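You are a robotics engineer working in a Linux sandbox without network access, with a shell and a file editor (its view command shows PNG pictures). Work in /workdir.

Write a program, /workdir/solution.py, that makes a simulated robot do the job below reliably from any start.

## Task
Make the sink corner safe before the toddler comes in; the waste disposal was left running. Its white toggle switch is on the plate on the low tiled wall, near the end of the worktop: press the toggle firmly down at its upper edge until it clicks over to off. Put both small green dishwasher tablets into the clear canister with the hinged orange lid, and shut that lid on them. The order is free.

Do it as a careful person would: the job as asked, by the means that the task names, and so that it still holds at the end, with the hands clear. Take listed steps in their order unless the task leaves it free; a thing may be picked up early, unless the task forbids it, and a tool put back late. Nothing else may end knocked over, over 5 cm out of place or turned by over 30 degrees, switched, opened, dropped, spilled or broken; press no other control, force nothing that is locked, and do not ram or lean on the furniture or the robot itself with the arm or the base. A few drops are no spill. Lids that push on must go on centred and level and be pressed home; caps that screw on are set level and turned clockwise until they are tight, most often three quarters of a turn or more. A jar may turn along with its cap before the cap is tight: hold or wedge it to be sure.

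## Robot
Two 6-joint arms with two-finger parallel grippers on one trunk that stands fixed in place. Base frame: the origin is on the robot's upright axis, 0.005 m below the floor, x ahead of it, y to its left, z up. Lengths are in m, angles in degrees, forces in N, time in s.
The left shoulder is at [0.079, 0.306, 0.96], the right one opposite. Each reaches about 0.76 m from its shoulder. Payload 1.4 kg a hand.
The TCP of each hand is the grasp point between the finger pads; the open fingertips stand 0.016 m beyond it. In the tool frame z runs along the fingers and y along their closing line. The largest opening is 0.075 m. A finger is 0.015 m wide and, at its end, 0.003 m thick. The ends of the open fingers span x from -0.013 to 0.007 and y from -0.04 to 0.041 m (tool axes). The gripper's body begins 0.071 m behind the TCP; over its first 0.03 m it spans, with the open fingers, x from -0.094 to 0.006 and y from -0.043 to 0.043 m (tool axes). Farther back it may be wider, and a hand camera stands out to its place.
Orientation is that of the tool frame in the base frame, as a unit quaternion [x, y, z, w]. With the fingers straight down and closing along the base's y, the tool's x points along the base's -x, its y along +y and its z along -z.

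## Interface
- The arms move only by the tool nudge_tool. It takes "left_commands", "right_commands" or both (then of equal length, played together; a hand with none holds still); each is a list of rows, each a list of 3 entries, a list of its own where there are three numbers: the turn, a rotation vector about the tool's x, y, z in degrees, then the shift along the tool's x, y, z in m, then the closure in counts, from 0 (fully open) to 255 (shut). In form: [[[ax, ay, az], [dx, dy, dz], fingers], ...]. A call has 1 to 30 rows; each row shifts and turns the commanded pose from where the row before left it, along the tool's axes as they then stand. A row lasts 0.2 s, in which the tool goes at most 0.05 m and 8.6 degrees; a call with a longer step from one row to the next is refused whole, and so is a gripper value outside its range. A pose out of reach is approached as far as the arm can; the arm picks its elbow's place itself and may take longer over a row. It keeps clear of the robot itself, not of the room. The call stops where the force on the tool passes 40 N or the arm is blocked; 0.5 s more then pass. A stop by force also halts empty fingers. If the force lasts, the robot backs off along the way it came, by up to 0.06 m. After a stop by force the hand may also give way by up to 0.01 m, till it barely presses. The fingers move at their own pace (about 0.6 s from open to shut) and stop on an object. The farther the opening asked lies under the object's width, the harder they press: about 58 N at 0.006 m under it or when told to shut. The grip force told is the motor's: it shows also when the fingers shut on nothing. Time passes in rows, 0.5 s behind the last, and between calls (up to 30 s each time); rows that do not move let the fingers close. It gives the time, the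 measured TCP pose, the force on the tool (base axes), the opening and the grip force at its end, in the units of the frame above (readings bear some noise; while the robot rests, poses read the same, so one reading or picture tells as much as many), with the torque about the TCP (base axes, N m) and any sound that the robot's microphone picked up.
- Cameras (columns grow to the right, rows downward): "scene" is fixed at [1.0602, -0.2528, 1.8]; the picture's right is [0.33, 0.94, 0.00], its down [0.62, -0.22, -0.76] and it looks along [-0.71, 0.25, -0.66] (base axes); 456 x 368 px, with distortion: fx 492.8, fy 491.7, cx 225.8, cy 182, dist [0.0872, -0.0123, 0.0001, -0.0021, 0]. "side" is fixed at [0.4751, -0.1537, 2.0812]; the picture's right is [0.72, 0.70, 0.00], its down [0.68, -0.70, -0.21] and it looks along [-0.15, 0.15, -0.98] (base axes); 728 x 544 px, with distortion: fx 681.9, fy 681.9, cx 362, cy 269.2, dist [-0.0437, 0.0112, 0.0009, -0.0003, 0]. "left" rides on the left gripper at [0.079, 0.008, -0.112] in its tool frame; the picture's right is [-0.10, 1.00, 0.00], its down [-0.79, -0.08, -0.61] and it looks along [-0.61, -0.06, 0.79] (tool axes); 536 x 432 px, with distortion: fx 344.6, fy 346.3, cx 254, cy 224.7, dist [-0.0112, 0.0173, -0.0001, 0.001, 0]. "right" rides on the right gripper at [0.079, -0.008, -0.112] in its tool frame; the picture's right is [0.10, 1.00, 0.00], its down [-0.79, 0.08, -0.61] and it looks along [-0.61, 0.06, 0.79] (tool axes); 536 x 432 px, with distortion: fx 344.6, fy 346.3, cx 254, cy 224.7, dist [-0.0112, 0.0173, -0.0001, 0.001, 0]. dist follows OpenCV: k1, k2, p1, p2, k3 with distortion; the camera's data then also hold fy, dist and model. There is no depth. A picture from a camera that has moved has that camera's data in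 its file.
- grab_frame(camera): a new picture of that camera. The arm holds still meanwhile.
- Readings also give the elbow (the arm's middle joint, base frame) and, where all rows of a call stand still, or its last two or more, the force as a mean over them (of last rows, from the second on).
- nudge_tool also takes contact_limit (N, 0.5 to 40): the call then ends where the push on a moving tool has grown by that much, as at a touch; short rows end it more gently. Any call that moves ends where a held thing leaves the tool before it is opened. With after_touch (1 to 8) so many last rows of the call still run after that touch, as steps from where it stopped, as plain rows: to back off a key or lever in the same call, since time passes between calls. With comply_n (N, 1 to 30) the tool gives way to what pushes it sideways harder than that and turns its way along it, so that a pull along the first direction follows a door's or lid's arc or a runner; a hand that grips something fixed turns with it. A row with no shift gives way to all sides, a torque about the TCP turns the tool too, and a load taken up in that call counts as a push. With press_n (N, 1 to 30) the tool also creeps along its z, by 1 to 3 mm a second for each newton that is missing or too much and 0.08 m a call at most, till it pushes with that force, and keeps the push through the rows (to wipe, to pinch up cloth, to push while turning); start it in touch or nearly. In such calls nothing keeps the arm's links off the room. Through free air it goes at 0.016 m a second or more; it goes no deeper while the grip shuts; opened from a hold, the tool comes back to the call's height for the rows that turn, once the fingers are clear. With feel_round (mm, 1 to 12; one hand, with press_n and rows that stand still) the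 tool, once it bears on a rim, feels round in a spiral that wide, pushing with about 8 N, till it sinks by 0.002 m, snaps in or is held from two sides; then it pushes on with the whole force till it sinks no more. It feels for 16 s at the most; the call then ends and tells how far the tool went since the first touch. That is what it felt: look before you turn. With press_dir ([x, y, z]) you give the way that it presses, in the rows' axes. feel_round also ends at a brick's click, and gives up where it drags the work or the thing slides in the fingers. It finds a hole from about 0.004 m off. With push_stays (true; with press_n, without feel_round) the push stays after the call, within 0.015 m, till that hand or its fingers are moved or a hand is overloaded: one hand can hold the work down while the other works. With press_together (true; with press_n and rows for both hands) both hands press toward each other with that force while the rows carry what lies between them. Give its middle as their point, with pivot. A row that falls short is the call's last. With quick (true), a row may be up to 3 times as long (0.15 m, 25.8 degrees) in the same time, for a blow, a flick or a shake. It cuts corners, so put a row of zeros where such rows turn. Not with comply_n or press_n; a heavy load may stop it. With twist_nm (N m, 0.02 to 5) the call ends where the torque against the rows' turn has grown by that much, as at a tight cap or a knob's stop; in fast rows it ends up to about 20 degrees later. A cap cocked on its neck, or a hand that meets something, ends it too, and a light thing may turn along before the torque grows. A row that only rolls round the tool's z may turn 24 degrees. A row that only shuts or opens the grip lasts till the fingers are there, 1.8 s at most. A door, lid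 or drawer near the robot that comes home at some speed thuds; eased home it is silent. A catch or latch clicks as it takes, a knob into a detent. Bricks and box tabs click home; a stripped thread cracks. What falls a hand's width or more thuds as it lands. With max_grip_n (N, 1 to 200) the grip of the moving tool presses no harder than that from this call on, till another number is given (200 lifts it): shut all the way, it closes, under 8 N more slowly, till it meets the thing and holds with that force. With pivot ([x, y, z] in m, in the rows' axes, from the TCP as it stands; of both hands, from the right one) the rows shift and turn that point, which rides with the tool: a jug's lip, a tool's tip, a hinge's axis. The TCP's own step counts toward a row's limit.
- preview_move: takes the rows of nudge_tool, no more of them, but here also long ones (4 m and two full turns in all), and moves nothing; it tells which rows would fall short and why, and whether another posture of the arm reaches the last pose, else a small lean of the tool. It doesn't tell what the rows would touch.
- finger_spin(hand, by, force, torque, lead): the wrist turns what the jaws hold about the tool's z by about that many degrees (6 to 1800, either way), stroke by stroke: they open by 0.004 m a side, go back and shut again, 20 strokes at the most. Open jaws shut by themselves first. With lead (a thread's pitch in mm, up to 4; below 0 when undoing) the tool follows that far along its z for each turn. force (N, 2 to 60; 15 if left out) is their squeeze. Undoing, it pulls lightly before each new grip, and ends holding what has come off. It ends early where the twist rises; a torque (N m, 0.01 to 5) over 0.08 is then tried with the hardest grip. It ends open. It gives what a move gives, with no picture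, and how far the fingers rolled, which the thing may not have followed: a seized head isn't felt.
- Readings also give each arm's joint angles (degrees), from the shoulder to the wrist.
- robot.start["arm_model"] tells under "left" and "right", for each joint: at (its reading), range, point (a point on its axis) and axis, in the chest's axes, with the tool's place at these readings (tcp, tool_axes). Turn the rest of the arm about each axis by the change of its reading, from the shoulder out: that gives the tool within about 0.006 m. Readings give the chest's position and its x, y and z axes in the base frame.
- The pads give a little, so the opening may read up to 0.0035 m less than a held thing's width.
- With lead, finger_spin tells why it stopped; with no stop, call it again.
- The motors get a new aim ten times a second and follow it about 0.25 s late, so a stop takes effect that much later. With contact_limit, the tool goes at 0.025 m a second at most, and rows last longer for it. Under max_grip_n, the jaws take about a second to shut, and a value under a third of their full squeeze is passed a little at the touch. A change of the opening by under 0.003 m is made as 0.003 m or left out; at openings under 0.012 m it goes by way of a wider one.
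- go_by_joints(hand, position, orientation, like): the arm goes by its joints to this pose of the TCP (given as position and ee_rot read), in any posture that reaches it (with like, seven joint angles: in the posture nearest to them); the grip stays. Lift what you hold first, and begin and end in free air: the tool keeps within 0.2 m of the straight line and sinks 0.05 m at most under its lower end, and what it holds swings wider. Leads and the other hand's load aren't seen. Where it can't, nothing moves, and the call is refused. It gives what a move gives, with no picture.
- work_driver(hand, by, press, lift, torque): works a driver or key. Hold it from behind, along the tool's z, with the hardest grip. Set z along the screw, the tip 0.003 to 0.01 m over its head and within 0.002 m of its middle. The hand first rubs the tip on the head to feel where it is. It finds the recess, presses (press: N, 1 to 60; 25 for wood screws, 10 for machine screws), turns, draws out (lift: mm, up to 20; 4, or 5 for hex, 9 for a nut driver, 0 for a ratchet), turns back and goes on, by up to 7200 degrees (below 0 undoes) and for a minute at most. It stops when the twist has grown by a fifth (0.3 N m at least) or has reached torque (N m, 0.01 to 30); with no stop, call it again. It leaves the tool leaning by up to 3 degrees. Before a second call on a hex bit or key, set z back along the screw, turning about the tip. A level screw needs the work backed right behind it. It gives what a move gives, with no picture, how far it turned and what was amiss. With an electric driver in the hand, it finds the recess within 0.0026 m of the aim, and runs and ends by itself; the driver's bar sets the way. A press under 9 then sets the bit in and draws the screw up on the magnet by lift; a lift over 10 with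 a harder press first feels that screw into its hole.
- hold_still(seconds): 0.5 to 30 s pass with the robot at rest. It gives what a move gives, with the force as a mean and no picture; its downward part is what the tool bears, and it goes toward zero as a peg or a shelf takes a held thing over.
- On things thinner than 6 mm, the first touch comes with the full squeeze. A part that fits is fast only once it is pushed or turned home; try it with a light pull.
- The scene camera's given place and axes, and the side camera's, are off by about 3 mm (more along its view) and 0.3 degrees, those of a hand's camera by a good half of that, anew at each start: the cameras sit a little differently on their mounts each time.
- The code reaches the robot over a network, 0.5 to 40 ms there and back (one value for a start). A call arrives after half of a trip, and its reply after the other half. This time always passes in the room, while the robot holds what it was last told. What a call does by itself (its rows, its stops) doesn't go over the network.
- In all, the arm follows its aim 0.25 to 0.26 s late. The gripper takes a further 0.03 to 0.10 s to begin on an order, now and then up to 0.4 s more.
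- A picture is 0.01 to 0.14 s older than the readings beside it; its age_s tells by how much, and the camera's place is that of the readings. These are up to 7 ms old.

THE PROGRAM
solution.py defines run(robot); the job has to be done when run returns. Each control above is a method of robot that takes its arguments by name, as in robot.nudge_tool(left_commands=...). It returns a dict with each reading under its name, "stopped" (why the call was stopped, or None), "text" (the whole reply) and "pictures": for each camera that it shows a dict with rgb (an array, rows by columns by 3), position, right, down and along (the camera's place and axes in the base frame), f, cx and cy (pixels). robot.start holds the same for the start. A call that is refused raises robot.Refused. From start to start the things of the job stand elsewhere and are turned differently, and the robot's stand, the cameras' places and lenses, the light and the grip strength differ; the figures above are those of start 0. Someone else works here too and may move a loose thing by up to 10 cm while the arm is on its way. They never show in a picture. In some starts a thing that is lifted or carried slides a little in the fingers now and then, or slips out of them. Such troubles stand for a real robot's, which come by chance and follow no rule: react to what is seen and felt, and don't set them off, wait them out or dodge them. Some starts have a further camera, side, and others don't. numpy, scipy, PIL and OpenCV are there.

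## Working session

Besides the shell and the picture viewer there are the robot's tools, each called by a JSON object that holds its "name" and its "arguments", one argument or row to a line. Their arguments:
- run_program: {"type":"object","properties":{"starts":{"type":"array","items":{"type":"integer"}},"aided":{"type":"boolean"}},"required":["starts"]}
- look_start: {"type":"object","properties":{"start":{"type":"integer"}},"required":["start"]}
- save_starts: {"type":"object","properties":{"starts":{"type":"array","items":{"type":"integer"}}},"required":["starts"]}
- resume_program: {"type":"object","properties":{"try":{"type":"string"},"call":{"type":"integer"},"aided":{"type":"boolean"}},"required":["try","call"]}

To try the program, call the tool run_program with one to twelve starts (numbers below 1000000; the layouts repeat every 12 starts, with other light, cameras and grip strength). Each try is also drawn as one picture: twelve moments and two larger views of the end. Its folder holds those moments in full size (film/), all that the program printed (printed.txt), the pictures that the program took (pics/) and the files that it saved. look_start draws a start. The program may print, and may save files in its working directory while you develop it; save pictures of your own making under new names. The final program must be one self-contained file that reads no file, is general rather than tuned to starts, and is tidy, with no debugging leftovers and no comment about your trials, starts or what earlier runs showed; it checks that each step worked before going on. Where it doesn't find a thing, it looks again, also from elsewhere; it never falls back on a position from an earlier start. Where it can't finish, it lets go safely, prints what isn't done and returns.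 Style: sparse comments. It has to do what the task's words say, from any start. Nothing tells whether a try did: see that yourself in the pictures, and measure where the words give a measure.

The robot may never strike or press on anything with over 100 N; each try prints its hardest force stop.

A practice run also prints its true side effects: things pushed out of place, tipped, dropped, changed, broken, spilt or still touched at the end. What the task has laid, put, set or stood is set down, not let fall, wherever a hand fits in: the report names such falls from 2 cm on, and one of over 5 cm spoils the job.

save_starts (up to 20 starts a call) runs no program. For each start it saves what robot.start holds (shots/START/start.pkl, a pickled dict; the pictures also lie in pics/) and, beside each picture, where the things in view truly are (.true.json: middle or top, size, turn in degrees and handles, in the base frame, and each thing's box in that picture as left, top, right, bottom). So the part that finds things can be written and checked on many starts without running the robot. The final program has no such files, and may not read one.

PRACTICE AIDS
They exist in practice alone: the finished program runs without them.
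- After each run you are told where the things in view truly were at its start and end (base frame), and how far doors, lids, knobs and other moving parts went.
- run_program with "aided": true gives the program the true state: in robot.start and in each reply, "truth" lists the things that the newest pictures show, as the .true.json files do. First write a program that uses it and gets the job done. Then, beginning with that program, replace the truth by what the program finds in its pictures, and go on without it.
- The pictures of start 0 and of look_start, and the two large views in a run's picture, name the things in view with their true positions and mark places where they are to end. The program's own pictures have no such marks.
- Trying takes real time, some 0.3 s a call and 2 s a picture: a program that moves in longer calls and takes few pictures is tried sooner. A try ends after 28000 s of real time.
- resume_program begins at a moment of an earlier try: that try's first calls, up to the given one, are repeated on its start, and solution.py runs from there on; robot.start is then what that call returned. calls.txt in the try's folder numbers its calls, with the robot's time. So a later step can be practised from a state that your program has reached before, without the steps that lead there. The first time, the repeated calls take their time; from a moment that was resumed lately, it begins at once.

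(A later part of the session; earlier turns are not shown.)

```bash
cd /workdir && cat src/f_space.py src/g_moves.py
```

```text
# ---------------------------------------------------------------- free space

TRUNK = [[-0.06, -0.42, 0.84, 0.175, 0.42, 0.9], [-0.07, -0.03, 0.9, 0, 0.03, 1.7], [-0.1, -0.1, 0, 0.1, 0.1, 0.9]]


def coordinates(frame, points):
    local = apply(inv(frame), points)
    return np.ascontiguousarray(np.moveaxis(local, -1, 0), np.float32)


class Gaps:
    """How far each ball of an arm stays from the things around it, for any array of postures."""

    def __init__(self, world, arm, q, width):
        self.world, self.arm = world, arm
        self.centres, radii = arm.balls(q, width)
        self.radii = np.float32(radii)
        self.in_room = apply(inv(world.where(ROOM)), self.centres)

    def furniture(self):
        return box_distance(self.in_room, FURNITURE) - self.radii

    def robot(self, parked=False):
        other = self.world.other(self.arm)
        centres, radii = other.balls(HOME if parked else self.world.posture(other), other.width)
        mine = self.centres[..., 1::2, :]
        apart = cdist(mine.reshape(-1, 3), centres[::3]) - radii[::3] - 0.02
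        nearest = np.minimum(apart.min(1).reshape(mine.shape[:-1]), box_distance(mine, TRUNK))
        return nearest - self.radii[1::2]

    def bowl(self):
        x, y, z = coordinates(self.world.where(CANISTER), self.centres)
        return np.maximum(BOWL.distance(x, y, z), -HOLLOW.distance(x, y, z)) - self.radii

    def lid(self):
        local = coordinates(self.world.frames(CANISTER, self.world.state)[1], self.centres)
        return np.min([part.distance(*local) for part in LID if part.hinged], 0) - self.radii

    def tablets(self, but=None):
        gaps = [box_distance(apply(inv(tablet.place), self.in_room), [np.r_[-TABLET_HALF, TABLET_HALF]])
                for tablet in self.world.tablets if but is None or tablet.apart(but)]
        return np.min(gaps + [np.ones(self.centres.shape[:-1])], 0) - self.radii

    def least(self):
        gaps = [self.furniture(), self.robot(), self.bowl(), self.lid(), self.tablets()]
        if self.arm.held is not None:
            x, y, z = np.moveaxis(self.in_room[..., -8:, :].mean(-2, keepdims=True), -1, 0)
            gaps += [x - END + 0.03, FRONT - y + 0.03, TOP + 0.36 - z]
        return np.concatenate(gaps, -1).min(-1)


class Route:
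    """A way through joint space that keeps a margin, which may shrink toward ends that lie closer."""
    WEIGHTS = np.array([1, 1, 0.8, 0.5, 0.4, 0.2])

    def __init__(self, world, arm, goal, width):
        self.clearance = lambda q: Gaps(world, arm, q, width).least()
        self.arm, self.ends = arm, np.array([np.clip(world.posture(arm), arm.low, arm.high), goal])
        self.end_gaps = self.clearance(self.ends)

    def find(self):
        for self.margin, tries in ((0.045, 200), (0.028, 300), (0.015, 500), (0.007, 1000)):
            path = list(self.ends) if self.free(*self.ends) else self.explore(tries)
            if path:
                return self.shorten(path)
        raise Trouble(f"no free way for the {self.arm.name} arm")

    def free(self, a, b):
        q = np.linspace(a, b, int(np.abs(b - a) @ self.WEIGHTS / 0.03) + 2)
        away = np.abs(q[:, None] - self.ends) @ self.WEIGHTS
        needed = np.minimum(self.margin, (self.end_gaps - 0.004 + 1.5 * self.margin * away).min(1))
        return (self.clearance(q) >= needed).all()

    def explore(self, tries):
        trees = [[[end]] for end in self.ends]

        def nearest(tree, q):
            return min(tree, key=lambda path: np.abs(path[-1] - q) @ self.WEIGHTS)

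        for k in range(tries):
            grown, other = trees[k % 2], trees[1 - k % 2]
            around = self.ends[0] + RNG.random() * (self.ends[1] - self.ends[0])
            aim = np.clip(RNG.normal(around, RNG.uniform(0.1, 0.9)), self.arm.low + 0.05, self.arm.high - 0.05)
            path = nearest(grown, aim)
            step = aim - path[-1]
            q = path[-1] + step * min(1, RNG.uniform(0.15, 0.7) / np.abs(step).max())
            if self.free(path[-1], q):
                grown.append(path + [q])
                rest = nearest(other, q)
                if self.free(q, rest[-1]):
                    return (grown[-1] + rest[::-1])[::-1 if k % 2 else 1]
        return None

    def shorten(self, path):
        for _ in range(60):
            i, j = np.sort(RNG.integers(0, len(path) - 1, 2))
            a, b = (path[k] + (path[k + 1] - path[k]) * np.clip(RNG.uniform(-0.3, 1.3), 0, 1) for k in (i, j))
            if i < j and self.free(a, b):
                path = path[:i + 1] + [a, b] + path[j + 1:]


# ---------------------------------------------------------------- manoeuvres

ANY_AIM = [(0.8, 3.6), (-1.4, 1.4), (-2.0, 2.0)]
PINCH = np.array([-0.002, 0, 0.009])
HANDLE = np.array([0, 0.016, 0.0095])


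def strain(value, easy, limit):
    """0 where all values of a candidate are easy, 1 where the worst is at its limit."""
    return np.maximum((easy - value) / (easy - limit), 0).reshape(len(value), -1).max(1)


def line(T, way, count):
    """Poses that lead from T + way to T."""
    return pose(np.linspace(1, 0, count)[:, None] * way[:, None]) @ T[:, None]


def leaning(yaw, tilt, dip):
    """Fingers down, turned about the vertical, tilted about their closing line, and that line dipped."""
    return turn(Z, yaw) @ turn(X, dip) @ turn(Y, np.pi - tilt)


def fingertips(width):
    return [(x, y, 0.016) for x in (-0.006, 0.004) for y in (-width / 2, width / 2)]


def release_width(arm):
    return 2 * np.abs(arm.held[1, :3]) @ TABLET_HALF + 0.012


def held_lean(arm, T):
    return np.arccos(np.clip(T[:, -1, 2, :3] @ arm.held_up, -1, 1))


class Manoeuvre:
    """A short row of tool poses with free parameters, which are chosen to strain no limit."""
    width = 0.0

    def __init__(self, world, arm, ranges):
        self.world, self.arm = world, arm
        low, high = np.transpose(ranges)
        x = RNG.uniform(low, high, (6000, len(low)))
        cost = self.costs(x)
        order = np.argsort(cost)[:70]
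        x, cost = x[order], cost[order]
        for _ in range(70):
            good = RNG.choice(np.argsort(cost)[:12], len(x))
            step = RNG.uniform(0.3, 0.9, (len(x), 1)) * (x[good] - x + RNG.permutation(x) - RNG.permutation(x))
            trial = np.clip(x + step * (RNG.random(x.shape) < 0.9), (low + x) / 2, (high + x) / 2)
            trial_cost = self.costs(trial)
            x, cost = np.where((trial_cost < cost)[:, None], trial, x), np.minimum(trial_cost, cost)
        self.choice, self.cost = x[[cost.argmin()]], cost.min()

    def costs(self, x):
        T = self.poses(*x.T)
        q = self.arm.inverse(T)
        slack = self.arm.slack(q).min(1)
        cost = 1e6 - slack
        k = np.flatnonzero(slack > 0)[:600]
        if len(k):
            gaps = Gaps(self.world, self.arm, q[k], self.width)
            strains = np.array([strain(slack[k], 0.2, 0), strain(gaps.robot(parked=True), 0.03, 0),
                                *self.strains(T[k], gaps, *x[k].T)])
            cost[k] = np.sum(strains ** 2 + 50 * np.maximum(strains - 1, 0), 0)
        return cost

    @property
    def possible(self):
        return self.costs(self.choice)[0] < 8

    @property
    def path(self):
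        """The chosen poses, by the newest estimate of the world."""
        return self.poses(*self.choice.T)[0]

    def sight_strain(self, T, target):
        eye = at(T @ self.arm.mount)
        local = coordinates(self.world.frames(CANISTER, self.world.state)[1], np.linspace(eye, target, 14, axis=1))
        return strain(np.min([part.distance(*local) for part in LID if part.hinged], 0), 0.025, -0.01)


class Look(Manoeuvre):
    """Points the hand's camera at a target, from about the given direction and distance."""

    def __init__(self, world, arm, target, direction, distance):
        self.target, self.direction, self.distance = target, unit(direction), distance
        self.width = arm.width if arm.held is not None else OPEN
        super().__init__(world, arm, ANY_AIM + [(0.9 * distance, 0.65)])

    def poses(self, pitch, yaw, roll, distance):
        local = apply(self.arm.mount, distance[:, None] * unit([0, -0.24, 1]))
        return self.arm.aimed(self.target, np.c_[pitch, yaw, roll], local)[:, None]

    def strains(self, T, gaps, pitch, yaw, roll, distance):
        direction = unit(at(T @ self.arm.mount) - self.target)
        return [strain(gaps.least(), 0.065, 0.02), strain(norm(direction - self.direction, axis=-1), 0, 1.3),
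                strain(distance, self.distance, 0.8), strain(np.abs(np.c_[yaw, roll]), 0, 5),
                self.sight_strain(T[:, 0], self.target)]


class Flick(Manoeuvre):
    """Brings the shut fingertips over the toggle and down through its handle."""

    def __init__(self, world, arm):
        super().__init__(world, arm, ANY_AIM + [(0, 0.012)])

    def poses(self, pitch, yaw, roll, overlap):
        handle = apply(self.world.where(ROOM), HANDLE)
        T = self.arm.aimed(handle, np.c_[pitch, yaw, roll], TIP - overlap[:, None] * Z)
        above = shift(0, 0, 0.022) @ T
        return np.stack([above @ shift(0, 0, -0.05), above, T, shift(0, 0, -0.03) @ T], 1)

    def strains(self, T, gaps, pitch, yaw, roll, overlap):
        furniture = gaps.furniture()
        return [strain(furniture[..., BODY], 0.03, 0.008), strain(furniture[..., FINGERS], 0.007, 0.002),
                strain(np.minimum(gaps.bowl(), gaps.lid()), 0.04, 0.01), strain(overlap, 0.007, -0.003),
                strain(-T[:, 0, 2, 2], 0.45, -0.5), strain(-T[:, 0, 2, 2], 0.6, 1.2)]


class Grasp(Manoeuvre):
    """Lowers the open fingers round a tablet."""
    width = 0.056

    def __init__(self, world, arm, tablet):
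        self.tablet = tablet
        super().__init__(world, arm, [(-4, 4), (-0.5, 1.45), (-0.2, 0.2), (-0.008, 0.008), (-0.8, 1.1)])

    def aim_anew(self, tablets):
        for tablet in tablets:
            twist = wrap(tablet.yaw - self.tablet.yaw, np.pi)
            if not tablet.apart(self.tablet) and abs(twist) < 0.3:
                tablet.yaw, self.tablet = self.tablet.yaw + twist, tablet
                if self.possible:
                    return
        raise Trouble("the tablet does not lie as expected")

    def poses(self, yaw, tilt, dip, along, approach):
        room, place = self.world.where(ROOM), self.tablet.place
        T = pose(self.tablet.spot) @ turn(Z, self.tablet.yaw + yaw) @ shift(along, 0, 0)
        way = 0.065 * (T @ turn(-Y, approach))[:, :3, 2]
        T = T @ leaning(0, tilt, dip) @ pose(-PINCH)
        T[:, 2, 3] += apply(place, TABLET_CORNERS)[:, 2].min() + 0.002 - apply(T, fingertips(self.width))[..., 2].min(1)
        return room @ line(T, way, 4)

    def strains(self, T, gaps, yaw, tilt, dip, along, approach):
        target = self.world.where(ROOM) @ self.tablet.place
        breadth = 2 * np.abs(T[:, 0, :3, 1] @ target[:3, :3]) @ TABLET_HALF
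        furniture = gaps.furniture()
        return [strain(furniture[..., BODY], 0.02, 0.003), strain(furniture[..., FINGERS], -0.001, -0.006),
                strain(np.minimum(gaps.bowl(), gaps.lid()), 0.02, 0.002),
                strain(gaps.tablets(but=self.tablet), 0.008, -0.004), strain(breadth, 0.026, 0.062),
                strain(np.abs(wrap(yaw, np.pi / 2)), 0, 0.5), strain(np.abs(dip), 0, 0.25),
                strain(np.abs(along), 0, 0.012), strain(np.abs(tilt - 0.45), 0, 1.6),
                strain(np.abs(approach - tilt), 0, 1.5), self.sight_strain(T[:, 0], at(target))]


class Deposit(Manoeuvre):
    """Lowers the held tablet to the canister's floor."""

    def __init__(self, world, arm):
        self.width = release_width(arm)
        super().__init__(world, arm, [(1.9, 3.6), *ANY_AIM[1:], (-0.04, 0.04), (-0.04, 0.04), (0.002, 0.036),
                                      (-1, 1), (-1, 1)])

    def poses(self, pitch, yaw, roll, x, y, height, slant_x, slant_y):
        middle = apply(self.world.where(CANISTER), np.c_[x, y, FLOOR + THICK / 2 + height])
        T = self.arm.aimed(middle, np.c_[pitch, yaw, roll], at(self.arm.held))
        return line(T, 0.115 * at(shift(slant_x, slant_y, 1)), 7)

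    def strains(self, T, gaps, pitch, yaw, roll, x, y, height, slant_x, slant_y):
        across, along, up = coordinates(self.world.where(CANISTER), gaps.centres)
        outward = HOLLOW.outline(across, along)
        within = beyond(np.maximum(-outward, outward - 0.045), up) - gaps.radii
        return [strain(within, 0.015, 0.002), strain(gaps.lid(), 0.025, 0.002),
                strain(gaps.furniture()[..., BODY], 0.03, 0.008), strain(gaps.tablets(), 0.01, -0.008),
                strain(held_lean(self.arm, T), 0, 1.1), strain(height, 0.002, 0.036), strain(height, 0.01, 0.036),
                strain(up - gaps.radii - FLOOR, 0.002, -0.002), strain(np.hypot(slant_x, slant_y), 0, 3)]


class SetDown(Manoeuvre):
    """Lays the held tablet on the bare worktop, where the taker gets at it well."""

    def __init__(self, world, arm, taker):
        self.taker, self.width = taker, release_width(arm)
        super().__init__(world, arm, [(1.4, 3.6), *ANY_AIM[1:], (END, 0.15), (0.05, FRONT)])

    def poses(self, pitch, yaw, roll, x, y):
        ground = apply(self.world.where(ROOM), at(shift(x, y, TOP + 0.002)))
        T = self.arm.aimed(ground, np.c_[pitch, yaw, roll], at(self.arm.held))
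        lowest = np.r_[apply(self.arm.held, TABLET_CORNERS), fingertips(self.width)]
        T[:, 2, 3] += ground[:, 2] - apply(T, lowest)[..., 2].min(1)
        return line(T, at(shift(0, 0 * x, 0.05)), 3)

    def strains(self, T, gaps, pitch, yaw, roll, x, y):
        spot = at(T[:, -1] @ self.arm.held)
        toward = (self.taker.base - spot) * [1, 1, 0]
        access = np.linspace(spot, spot + 0.15 * unit(toward) + 0.1 * Z, 4, axis=1)
        bowl, lid = (coordinates(frame, access) for frame in self.world.frames(CANISTER, self.world.state))
        free = np.min([BOWL.distance(*bowl)] + [part.distance(*lid) for part in LID if part.hinged], 0)
        return [strain(gaps.furniture()[..., BODY], 0.02, 0.004), strain(gaps.furniture(), 0.001, -0.002),
                strain(np.minimum(gaps.bowl(), gaps.lid()), 0.025, 0.005), strain(gaps.tablets(), 0.04, 0.005),
                strain(np.minimum(x - END, FRONT - y), 0.06, 0.02), strain(norm(toward, axis=1), 0.5, 0.68),
                strain(free, 0.08, 0.02), strain(held_lean(self.arm, T), 0, 0.9)]


class Swing(Manoeuvre):
    """Leads the shut fingertips round the hinge, behind the lid, clear of the pump that follows it."""

    def __init__(self, world, arm):
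        super().__init__(world, arm, 2 * ANY_AIM + [(-0.058, 0.058), (0.06, 0.15), (0.5, 0.9)])

    def poses(self, *values):
        x, radius, last = (v[:, None] for v in values[6:])
        first = self.world.lid_angle
        share = np.linspace(0, 1, 7)
        angle = (first + 0.04 / radius) * (1 - share) + (last * first / WIDE_OPEN + 0.016 / radius) * share
        tip = at(self.world.where(CANISTER) @ lid_pose(angle) @ shift(x, -radius, 0))
        aims = np.linspace(np.transpose(values[:3]), np.transpose(values[3:6]), len(share), axis=1)
        return self.arm.aimed(tip, aims)

    def strains(self, T, gaps, *values):
        across, radius, last = values[6:]
        hinge = self.world.where(CANISTER) @ lid_pose(0)
        x, y, z = coordinates(hinge, gaps.centres)
        _, tip_y, tip_z = coordinates(hinge, apply(T, TIP))
        reach = np.hypot(y, z)
        behind = reach * wrap(np.arctan2(z, -y) - np.arctan2(tip_z, -tip_y)[..., None])
        outline = np.minimum(LID[0].outline(x, -reach), LID[2].outline(x, -reach))
        swept = beyond(outline, behind) - gaps.radii
        pump = np.minimum(beyond(np.abs(x) - 0.022, reach - 0.119),
                          beyond(np.abs(x) - 0.045, np.abs(reach - 0.101) - 0.01)) - gaps.radii
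        overlap = -np.minimum(LID[0].outline(across, -radius), np.maximum(np.abs(across) - 0.021, radius - 0.154))
        swivel = np.abs(np.subtract(values[:3], values[3:6])).T
        return [strain(gaps.furniture(), 0.03, 0.008), strain(gaps.bowl(), 0.025, 0.006),
                strain(gaps.lid()[:, 0], 0.018, 0.005), strain(swept[..., BODY], 0.015, -0.002),
                strain(swept[..., FINGERS], -0.008, -0.025), strain(pump, 0.012, -0.002),
                strain(overlap, 0.018, 0.004), strain(last, 0.6, 1), strain(swivel, 0, 4)]


class Press(Manoeuvre):
    """Sets the shut fingertips on the lid's front, between its buttons."""

    def __init__(self, world, arm):
        super().__init__(world, arm, [(1.7, 3.6), *ANY_AIM[1:], (-0.055, 0.055), (0.06, 0.122)])

    def poses(self, pitch, yaw, roll, x, radius):
        lid = self.world.where(CANISTER) @ lid_pose(np.linspace(self.world.lid_angle, 0, 4))
        tip = at(lid @ shift(x[:, None], -radius[:, None], np.array([0.05, 0.03, 0.02, 0.017])))
        return self.arm.aimed(tip, np.c_[pitch, yaw, roll][:, None])

    def strains(self, T, gaps, pitch, yaw, roll, x, radius):
        lid = self.world.where(CANISTER) @ lid_pose(np.linspace(self.world.lid_angle, 0, 4))
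        local = coordinates(lid, gaps.centres)
        controls = np.min([part.distance(*local) for part in LID[5:]], 0) - gaps.radii
        return [strain(gaps.furniture(), 0.03, 0.008), strain(controls, 0.018, 0.005),
                strain((LID[0].distance(*local) - gaps.radii)[..., BODY], 0.025, 0.006),
                strain(-LID[1].outline(x, -radius), 0.013, 0.003), strain(radius, 0.11, 0),
                strain(-T[:, 0, 2, 2], 0.8, 0)]
```

```bash
cd /workdir && cat src/h_driver.py src/i_job.py; cat dev/shim.py dev/watch.py dev/build.py
```

```text
# ---------------------------------------------------------------- driving the robot

STIFFNESS = np.array([80, 80, 80, 10, 10, 10])
GRIP_FORCE = 25


class Driver:
    """Moves the arms by the world's estimate of where they truly are, and takes pictures."""

    def __init__(self, robot):
        self.robot = robot
        self.arms = {name: Arm(name, robot.start) for name in ("left", "right")}
        self.world = World(self.arms)
        self.fixed = [name for name in ("scene", "side") if name in robot.start["pictures"]]
        self.heard = ""

    def view(self, camera):
        return View(camera, self.robot.grab_frame(camera=camera)["pictures"][camera], self.arms)

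    def send(self, arm, aims):
        """Commands the motors through these joint values, one row each."""
        closure = round(255 * (1 - np.clip(arm.opening / OPEN, 0, 1)))
        aims = np.clip(aims, arm.low, arm.high)
        poses = arm.forward(aims)
        steps = inv(np.r_[[arm.command], poses[:-1]]) @ poses
        rows = [[(turn_of(step) / DEG).tolist(), at(step).tolist(), closure] for step in steps]
        try:
            reply = self.robot.nudge_tool(**{arm.name + "_commands": rows}, max_grip_n=GRIP_FORCE)
        except self.robot.Refused as refusal:
            raise Trouble(f"a move was refused: {refusal}") from refusal
        before = arm.read
        for each in self.arms.values():
            each.update(reply)
        self.world.arm_moved(arm, np.abs(arm.read - before).max())
        self.heard = str(reply.get("heard", ""))
        arm.command, arm.aim = poses[-1], aims[-1]
        if reply["stopped"] or any("as far as the arm can" in key for key in reply):
            arm.command, arm.aim, arm.trim = arm.read_pose, arm.read, 0
            raise Trouble(f"the {arm.name} arm did not get there: {reply['stopped'] or 'out of reach'}")

    def follow(self, arm, postures, stride):
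        """Goes through the postures, easing in and out, by at most the stride a row."""
        corners = np.r_[[arm.aim], np.clip(postures - self.world.joint_error(arm) + arm.trim, arm.low, arm.high)]
        q = np.linspace(corners[:-1], corners[1:], 30, axis=1).reshape(-1, 6)
        T = arm.forward(q)
        steps = inv(T[:-1]) @ T[1:]
        angles = np.maximum(norm(turn_of(steps), axis=1), np.abs(np.diff(q, axis=0)).max(1))
        length = np.r_[0, np.cumsum(np.maximum(norm(at(steps), axis=1), angles / 3) / stride + 1e-9)]
        marks = np.linspace(0, length[-1], int(length[-1] / 26) + 2)
        for first, last in zip(marks, marks[1:]):
            ticks = np.arange(1, np.ceil(last - first) + 4)
            pace = np.minimum(np.minimum(ticks, ticks[::-1]), 4)
            done = first + (last - first) * np.cumsum(pace) / pace.sum()
            self.send(arm, np.transpose([np.interp(done, length, joint) for joint in q.T]))

    def rest(self, arm, rows=2):
        self.send(arm, [arm.aim] * rows)

    def grip(self, arm, opening):
        if opening != arm.opening:
            arm.opening = opening
            self.rest(arm, 3)

    def travel(self, arm, posture):
        path = Route(self.world, arm, posture, max(arm.width, arm.opening)).find()
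        arm.trim = 0
        self.follow(arm, path[1:], 0.025 if arm.held is None else 0.016)

    def glide(self, arm, T, stride=0.008):
        """Goes straight to a nearby pose."""
        way = inv(T) @ self.world.tool(arm)
        share = np.linspace(0.8, 0, 5)[:, None]
        self.follow(arm, arm.inverse(T @ pose(share * at(way)) @ turn(share * turn_of(way))), stride)

    def settle(self, arm, T, tolerance=0.0015):
        """Makes up for sag and friction till the tool stands at the pose."""
        for _ in range(5):
            miss = inv(self.world.tool(arm)) @ T
            if norm(at(miss)) < tolerance and norm(turn_of(miss)) < 12 * tolerance:
                break
            if norm(at(miss)) > 0.025:
                raise Trouble(f"something holds the {arm.name} hand back")
            correction = 0.7 * (arm.inverse(T) - self.world.posture(arm))
            arm.trim = arm.trim + correction
            self.send(arm, arm.aim + np.outer([0.5, 1], correction))

    def reach(self, arm, T, tolerance=0.0015):
        self.glide(arm, T)
        self.settle(arm, T, tolerance)

    def bear_down(self, arm, T, forces):
        """Presses down at the pose with each of the forces in turn, and yields the tool's height over it."""
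        q = arm.inverse(T)
        heights = apply(arm.forward(q + 1e-4 * np.eye(6)), TIP)[:, 2]
        lever = (heights - apply(T, TIP)[2]) / 1e-4
        for force in forces:
            self.follow(arm, np.array([q - force * lever / STIFFNESS]), 0.01)
            yield apply(self.world.tool(arm), TIP)[2] - apply(T, TIP)[2]


# ---------------------------------------------------------------- the job

ANY_LID_ANGLE = np.linspace(0, WIDE_OPEN, 9)


class Job(Driver):

    def __init__(self, robot):
        super().__init__(robot)
        self.working = None
        self.calibrated = set()
        self.lid_angles = [WIDE_OPEN]
        self.disposal_off = self.tablets_in = self.lid_shut = False

    def best(self, manoeuvre, what):
        plans = [manoeuvre(self.world, arm) for arm in self.arms.values()]
        plan = min(plans, key=lambda p: p.cost + 0.15 * (p.arm is not self.working))
        if not plan.possible:
            raise Trouble(f"no hand gets at {what}")
        return plan

    def go(self, arm, T):
        """Only one arm is out over the worktop at a time."""
        if self.working not in (None, arm):
            self.travel(self.working, HOME)
        self.working = arm
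        self.travel(arm, arm.inverse(T))
        self.rest(arm)

    def look(self, arm, spot, direction, distance):
        room = self.world.where(ROOM)
        plan = Look(self.world, arm, apply(room, spot), room[:3, :3] @ direction, distance)
        if not plan.possible:
            raise Trouble(f"the {arm.name} hand finds no place to look from")
        self.go(arm, plan.path[0])
        if arm.held is None:
            self.grip(arm, OPEN)

    def observe(self, arm):
        """Takes in all cameras, and tells whether they show the canister."""
        views = [self.view(name) for name in self.fixed + [arm.name]]
        self.world.see_room(views[-1:])
        found = self.world.see_canister(views, self.lid_angles)
        if arm.held is None and not self.tablets_in:
            for view in views:
                self.world.see_tablets(view)
        return found

    def find_canister(self, arm):
        for direction in ((-1, 0.3, 1.2), (-0.3, 1, 1.2), (-1, -0.6, 1.2)):
            self.look(arm, self.world["canister"][:3] + 0.03 * Z, direction, 0.36)
            if self.observe(arm):
                return
            self.lid_angles = ANY_LID_ANGLE
        raise Trouble("the canister is not in sight")

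    def find_corner(self):
        views = [View(name, self.robot.start["pictures"][name], self.arms) for name in self.fixed]
        for share in (0.45, 0.42, 0.38, 0.34, 0.3):
            if self.world.believe(self.world.find_room(views), 30, share):
                self.world.see_canister(views, self.lid_angles)
                return
            views = [self.view(name) for name in self.fixed]
        raise Trouble("the sink corner is not in sight")

    def calibrate(self, arm):
        """Learns the joints' errors from pictures of the tiled wall."""
        good = 0
        for direction in ((-1, 1, 1), (-0.1, 1, 0.4), (-0.4, 1, 1.4), (-1, 1, 0.3), (0.2, 1, 0.8)):
            self.look(arm, (0, 0, -0.04), direction, 0.33)
            good += self.world.see_room([self.view(arm.name)])
            if good == 2:
                self.calibrated.add(arm)
                return
        raise Trouble(f"the {arm.name} camera does not find the wall")

    def get_ready(self):
        self.park()
        for arm in self.arms.values():
            if arm not in self.calibrated:
                self.calibrate(arm)

    def park(self):
        for arm in sorted(self.arms.values(), key=lambda arm: arm is not self.working):
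            self.travel(arm, HOME)
        self.working = None

    def switch_off(self):
        flick = self.best(Flick, "the switch")
        arm, clicked = flick.arm, False
        self.go(arm, flick.path[0])
        self.world.see_room([self.view(arm.name)])
        self.grip(arm, 0)
        try:
            self.reach(arm, flick.path[1])
            self.world.see_room([self.view(arm.name)])
            self.settle(arm, flick.path[1])
            for height in self.bear_down(arm, flick.path[2], np.arange(0, 34, 1.5)):
                clicked = "click" in self.heard
                if clicked or height < -0.018:
                    break
        finally:
            here = self.world.tool(arm)
            slipped = (here - flick.path[2])[2, 3] < -0.018
            self.glide(arm, pose(0.03 * self.world.where(ROOM)[:3, 1]) @ here if slipped else flick.path[1])
            self.glide(arm, flick.path[0])
        self.grip(arm, OPEN)
        view = self.view(arm.name)
        self.world.see_room([view])
        self.disposal_off = self.world.toggle_down(view) > (-0.05 if clicked else 0.1)
        if not self.disposal_off:
            raise Trouble("the toggle did not click over")

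    def survey(self):
        """Looks from place to place till both tablets are accounted for."""
        canister = self.world["canister"][:3] + FLOOR * Z
        for spot, direction in ((canister, (0, 0, 1)), ((0, 0.47, TOP), (-0.3, 0.5, 1)), ((0, 0.15, TOP), (-0.5, 0, 1)),
                                ((0.2, 0.45, TOP), (-0.5, 0.5, 1)), (canister, (-1, 0, 1))):
            if len(self.world.tablets) >= 2 or self.world.loose():
                return
            point = apply(self.world.where(ROOM), spot)
            arm = min(self.arms.values(), key=lambda arm: norm(arm.base - point))
            self.look(arm, spot, direction, 0.3)
            self.observe(arm)
        if len(self.world.tablets) < 2 and not self.world.loose():
            raise Trouble("a tablet is not in sight")

    def deposit_cost(self, arm):
        held = arm.held, arm.held_up
        arm.take(leaning(0, 0.5, 0) @ pose(-PINCH), pose())
        cost = Deposit(self.world, arm).cost
        arm.held, arm.held_up = held
        return cost

    def pick(self):
        onward = {arm: min(self.deposit_cost(arm), 3) for arm in self.arms.values()}
        grasps = [Grasp(self.world, arm, tablet) for tablet in self.world.loose() for arm in onward]
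        grasp = min(grasps, key=lambda g: g.cost + onward[g.arm])
        if not grasp.possible:
            raise Trouble("no hand gets at a tablet")
        arm = grasp.arm
        self.go(arm, grasp.path[0])
        self.grip(arm, grasp.width)
        self.settle(arm, grasp.path[0], 0.003)
        self.observe(arm)
        grasp.aim_anew(self.world.loose())
        try:
            self.reach(arm, grasp.path[-2])
            grasp.aim_anew(self.world.see_tablets(self.view(arm.name)))
            self.reach(arm, grasp.path[-1])
            self.grip(arm, 0)
            self.rest(arm)
            if not arm.gripping:
                raise Trouble("the fingers missed the tablet")
            arm.take(self.world.tool(arm), self.world.where(ROOM) @ grasp.tablet.place)
            self.world.tablets.remove(grasp.tablet)
        finally:
            if arm.held is None:
                self.grip(arm, grasp.width)
            self.glide(arm, grasp.path[0])

    def lay_down(self, plan):
        arm, path = plan.arm, plan.path
        try:
            self.settle(arm, path[0], 0.002)
            self.reach(arm, path[len(path) // 2])
            self.reach(arm, path[-1], 0.0025)
            if not arm.gripping:
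                raise Trouble("the tablet slipped out")
            place = inv(self.world.where(ROOM)) @ self.world.tool(arm) @ arm.held
            arm.held = None
            self.grip(arm, max(plan.width, arm.width + 0.01))
            place[2, 3] = self.world.ground(at(place))[0] + THICK / 2
            self.world.tablets.append(Tablet(place))
        finally:
            self.glide(arm, path[0])
        self.grip(arm, 0.06)
        self.observe(arm)

    def carry(self, arm):
        plan = Deposit(self.world, arm)
        other = self.world.other(arm)
        if plan.cost > 2 and self.deposit_cost(other) < min(plan.cost - 1, 8):
            relay = SetDown(self.world, arm, other)
            plan = relay if relay.cost < plan.cost else plan
        if not plan.possible:
            raise Trouble("no hand gets into the canister")
        entry = plan.path[0]
        self.go(arm, entry)
        if not self.observe(arm):
            self.find_canister(arm)
            self.go(arm, plan.path[0])
        if norm(at(plan.path[0] - entry)) > 0.015 or not plan.possible:
            raise Trouble("the canister has moved")
        self.lay_down(plan)

    def store_tablets(self):
        for _ in range(8):
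            arm = self.working or self.arms["left"]
            if arm.held is not None and not arm.gripping:
                arm.held = None
            if arm.held is None:
                self.observe(arm)
                self.survey()
                if not self.world.loose():
                    self.tablets_in = True
                    return
                self.pick()
            self.carry(self.working)
        raise Trouble("the tablets do not stay in the canister")

    def shut_lid(self):
        if self.world.lid_angle > 45 * DEG:
            swing = self.best(Swing, "the back of the lid")
            arm, entry = swing.arm, swing.path[0]
            self.grip(arm, 0)
            self.go(arm, entry)
            self.observe(arm)
            if norm(at(swing.path[0] - entry)) > 0.012:
                raise Trouble("the canister has moved")
            self.settle(arm, swing.path[0], 0.002)
            self.lid_angles = ANY_LID_ANGLE
            self.follow(arm, arm.inverse(swing.path), 0.006)
            self.rest(arm, 5)
            if not self.observe(arm):
                self.find_canister(arm)
            if self.world.lid_angle > 45 * DEG:
                raise Trouble("the lid stayed open")
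        press = self.best(Press, "the top of the lid")
        arm, entry = press.arm, press.path[0]
        self.grip(arm, 0)
        self.go(arm, entry)
        self.observe(arm)
        if norm(at(press.path[0] - entry)) > 0.012:
            raise Trouble("the canister has moved")
        try:
            self.reach(arm, press.path[1], 0.002)
            self.glide(arm, press.path[2])
            list(self.bear_down(arm, press.path[3], [2, 4]))
        finally:
            self.glide(arm, shift(0, 0, 0.04) @ press.path[3])
        self.find_canister(arm)
        self.lid_shut = self.world.lid_angle < 4 * DEG
        if not self.lid_shut:
            raise Trouble("the lid is not down")


def persist(step, tries):
    for _ in range(tries):
        try:
            step()
            return True
        except Trouble as trouble:
            print(f"{step.__name__}: {trouble}")
    return False


def run(robot):
    job = Job(robot)
    if persist(job.find_corner, 1) and persist(job.get_ready, 3):
        persist(job.switch_off, 3)
        if persist(job.store_tablets, 12):
            persist(job.shut_lid, 5)
        if not job.disposal_off:
            persist(job.switch_off, 3)
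        persist(job.park, 3)
    for done, complaint in ((job.disposal_off, "the waste disposal is not switched off"),
                            (job.tablets_in, "the tablets are not both in the canister"),
                            (job.lid_shut, "the lid is not shut")):
        if not done:
            print("Not done:", complaint)


import pickle, time
np.set_printoptions(precision=1, suppress=True, linewidth=200)
class Spy:
    def __init__(s, robot):
        s.r = robot; s.start = robot.start; s.Refused = robot.Refused; s.log = []; s.truth = {}; s.t = 0; s.note('start', {}, robot.start)
    def note(s, name, kw, r):
        d = {k: v for k, v in r.items() if k != 'pictures'}
        d['pictures'] = {c: {k: v for k, v in p.items() if k != 'rgb'} for c, p in r.get('pictures', {}).items()}
        s.log.append((name, kw, d)); s.t = r.get('t', s.t)
        for n in {o['name'] for o in r.get('truth', [])}: s.truth[n] = [o for o in r['truth'] if o['name'] == n]
        if name == 'nudge_tool': s.last = r
        if r.get('heard'): print('   heard', len(s.log) - 1, r['heard'])
        return r
    def __getattr__(s, name):
        return lambda **kw: s.note(name, kw, getattr(s.r, name)(**kw))

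import functools
_run = run
OUT = []
def note(*a): OUT.append('%3d %5.0f ' % (len(SPY.log) - 1, SPY.t) + ' '.join(str(x) for x in a))
def hook(cls, name, after):
    f = getattr(cls, name)
    @functools.wraps(f)
    def g(*a, **k):
        r = f(*a, **k); after(r, *a, **k); return r
    setattr(cls, name, g)
mm = lambda v: (np.array(v) * 1e3).round(0).astype(int).tolist()
def true_room():
    sw = SPY.truth['disposal switch'][0]
    return pose(sw['pivot']) @ turn(Z, np.arctan2(sw['axis'][1], sw['axis'][0]))
def on_believe(r, w, fit, *a):
    s = '%s %s sup %.0f sh %.2f sur %.0f %s' % (fit.thing.name, 'ok' if r else 'NO', fit.support, fit.share, fit.surprise, fit.matched.round())
    if fit.thing is CANISTER:
        s += ' at %s yaw %.0f lid %.1f' % (mm(w['canister'][:3]), w['canister'][3] / DEG, w.lid_angle / DEG)
        if 'vacuum canister' in SPY.truth: s += ' err %s truelid %s' % (mm(apply(w.where(CANISTER), [0, 0, -.044]) - SPY.truth['vacuum canister'][0]['centre']), SPY.truth['vacuum canister lid'][0]['now'])
    note('  see', s)
hook(World, 'believe', on_believe)
hook(World, 'fit_tablet', lambda r, w, v, spot: note('    tablet?', v[0].name, mm(r.state[w.slots['tablet']][:3]), 'sup %.0f sh %.2f up %d' % (r.support, r.share, r.thing.rest[2, 2])))
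hook(World, 'toggle_down', lambda r, *a: note('toggle %.2f' % r))
def on_plan(r, m, *a):
    x = m.choice; T = m.poses(*x.T); q = m.arm.inverse(T)
    st = np.array([strain(m.arm.slack(q).min(1), .2, 0), *m.strains(T, Gaps(m.world, m.arm, q, m.width), *x.T)]).ravel()
    if type(m) is not Look or m.cost > 2: note('plan', type(m).__name__, m.arm.name, '%.1f' % min(m.cost, 99), *([x[0].round(3).tolist(), st] if m.cost < 99 else []))
hook(Manoeuvre, '__init__', on_plan)
hook(Route, 'find', lambda r, s: s.margin < .04 and note('route', s.arm.name, mm(s.end_gaps), mm(s.margin), len(r)))
hook(Driver, 'settle', lambda r, j, arm, T, *a: note('  settled', mm(at(j.world.tool(arm) - T)), 'trim', np.array(arm.trim) / DEG))
def on_grip(r, j, arm, o):
    s = ''
    if 'dishwasher tablet' in SPY.truth:
        p = min((apply(inv(j.world.tool(arm)), t['centre']) for t in SPY.truth['dishwasher tablet']), key=norm)
        if norm(p) < .05: s = 'true tablet in tool %s' % mm(p)
    note('  grip', arm.name, mm(o), '%.1f' % (arm.width * 1e3), s)
hook(Driver, 'grip', on_grip)
hook(Job, 'observe', lambda r, j, arm: (note('observed', r, 'loose', [mm(t.spot) for t in j.world.loose()], 'stored', [mm(t.spot) for t in j.world.stored()]), arm.held is not None and on_grip(0, j, arm, 0)))
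_print = print
def print(*a): note('PRINT', *a); _print(*a)
def run(robot):
    global SPY
    SPY = Spy(robot)
    try: _run(SPY)
    finally:
        pickle.dump(SPY.log, open('log.pkl', 'wb')); open('notes.txt', 'w').write('\n'.join(OUT) + '\n')
import glob,sys
src=''.join(open(f).read() for f in sorted(glob.glob('/workdir/src/*.py')))
open('/workdir/dev/sol.py','w').write(src)
if len(sys.argv)>1:
    extra=''.join(open('/workdir/dev/'+f).read() for f in sys.argv[1:] if f!='final')
    open('/workdir/solution.py','w').write(src+extra)
```

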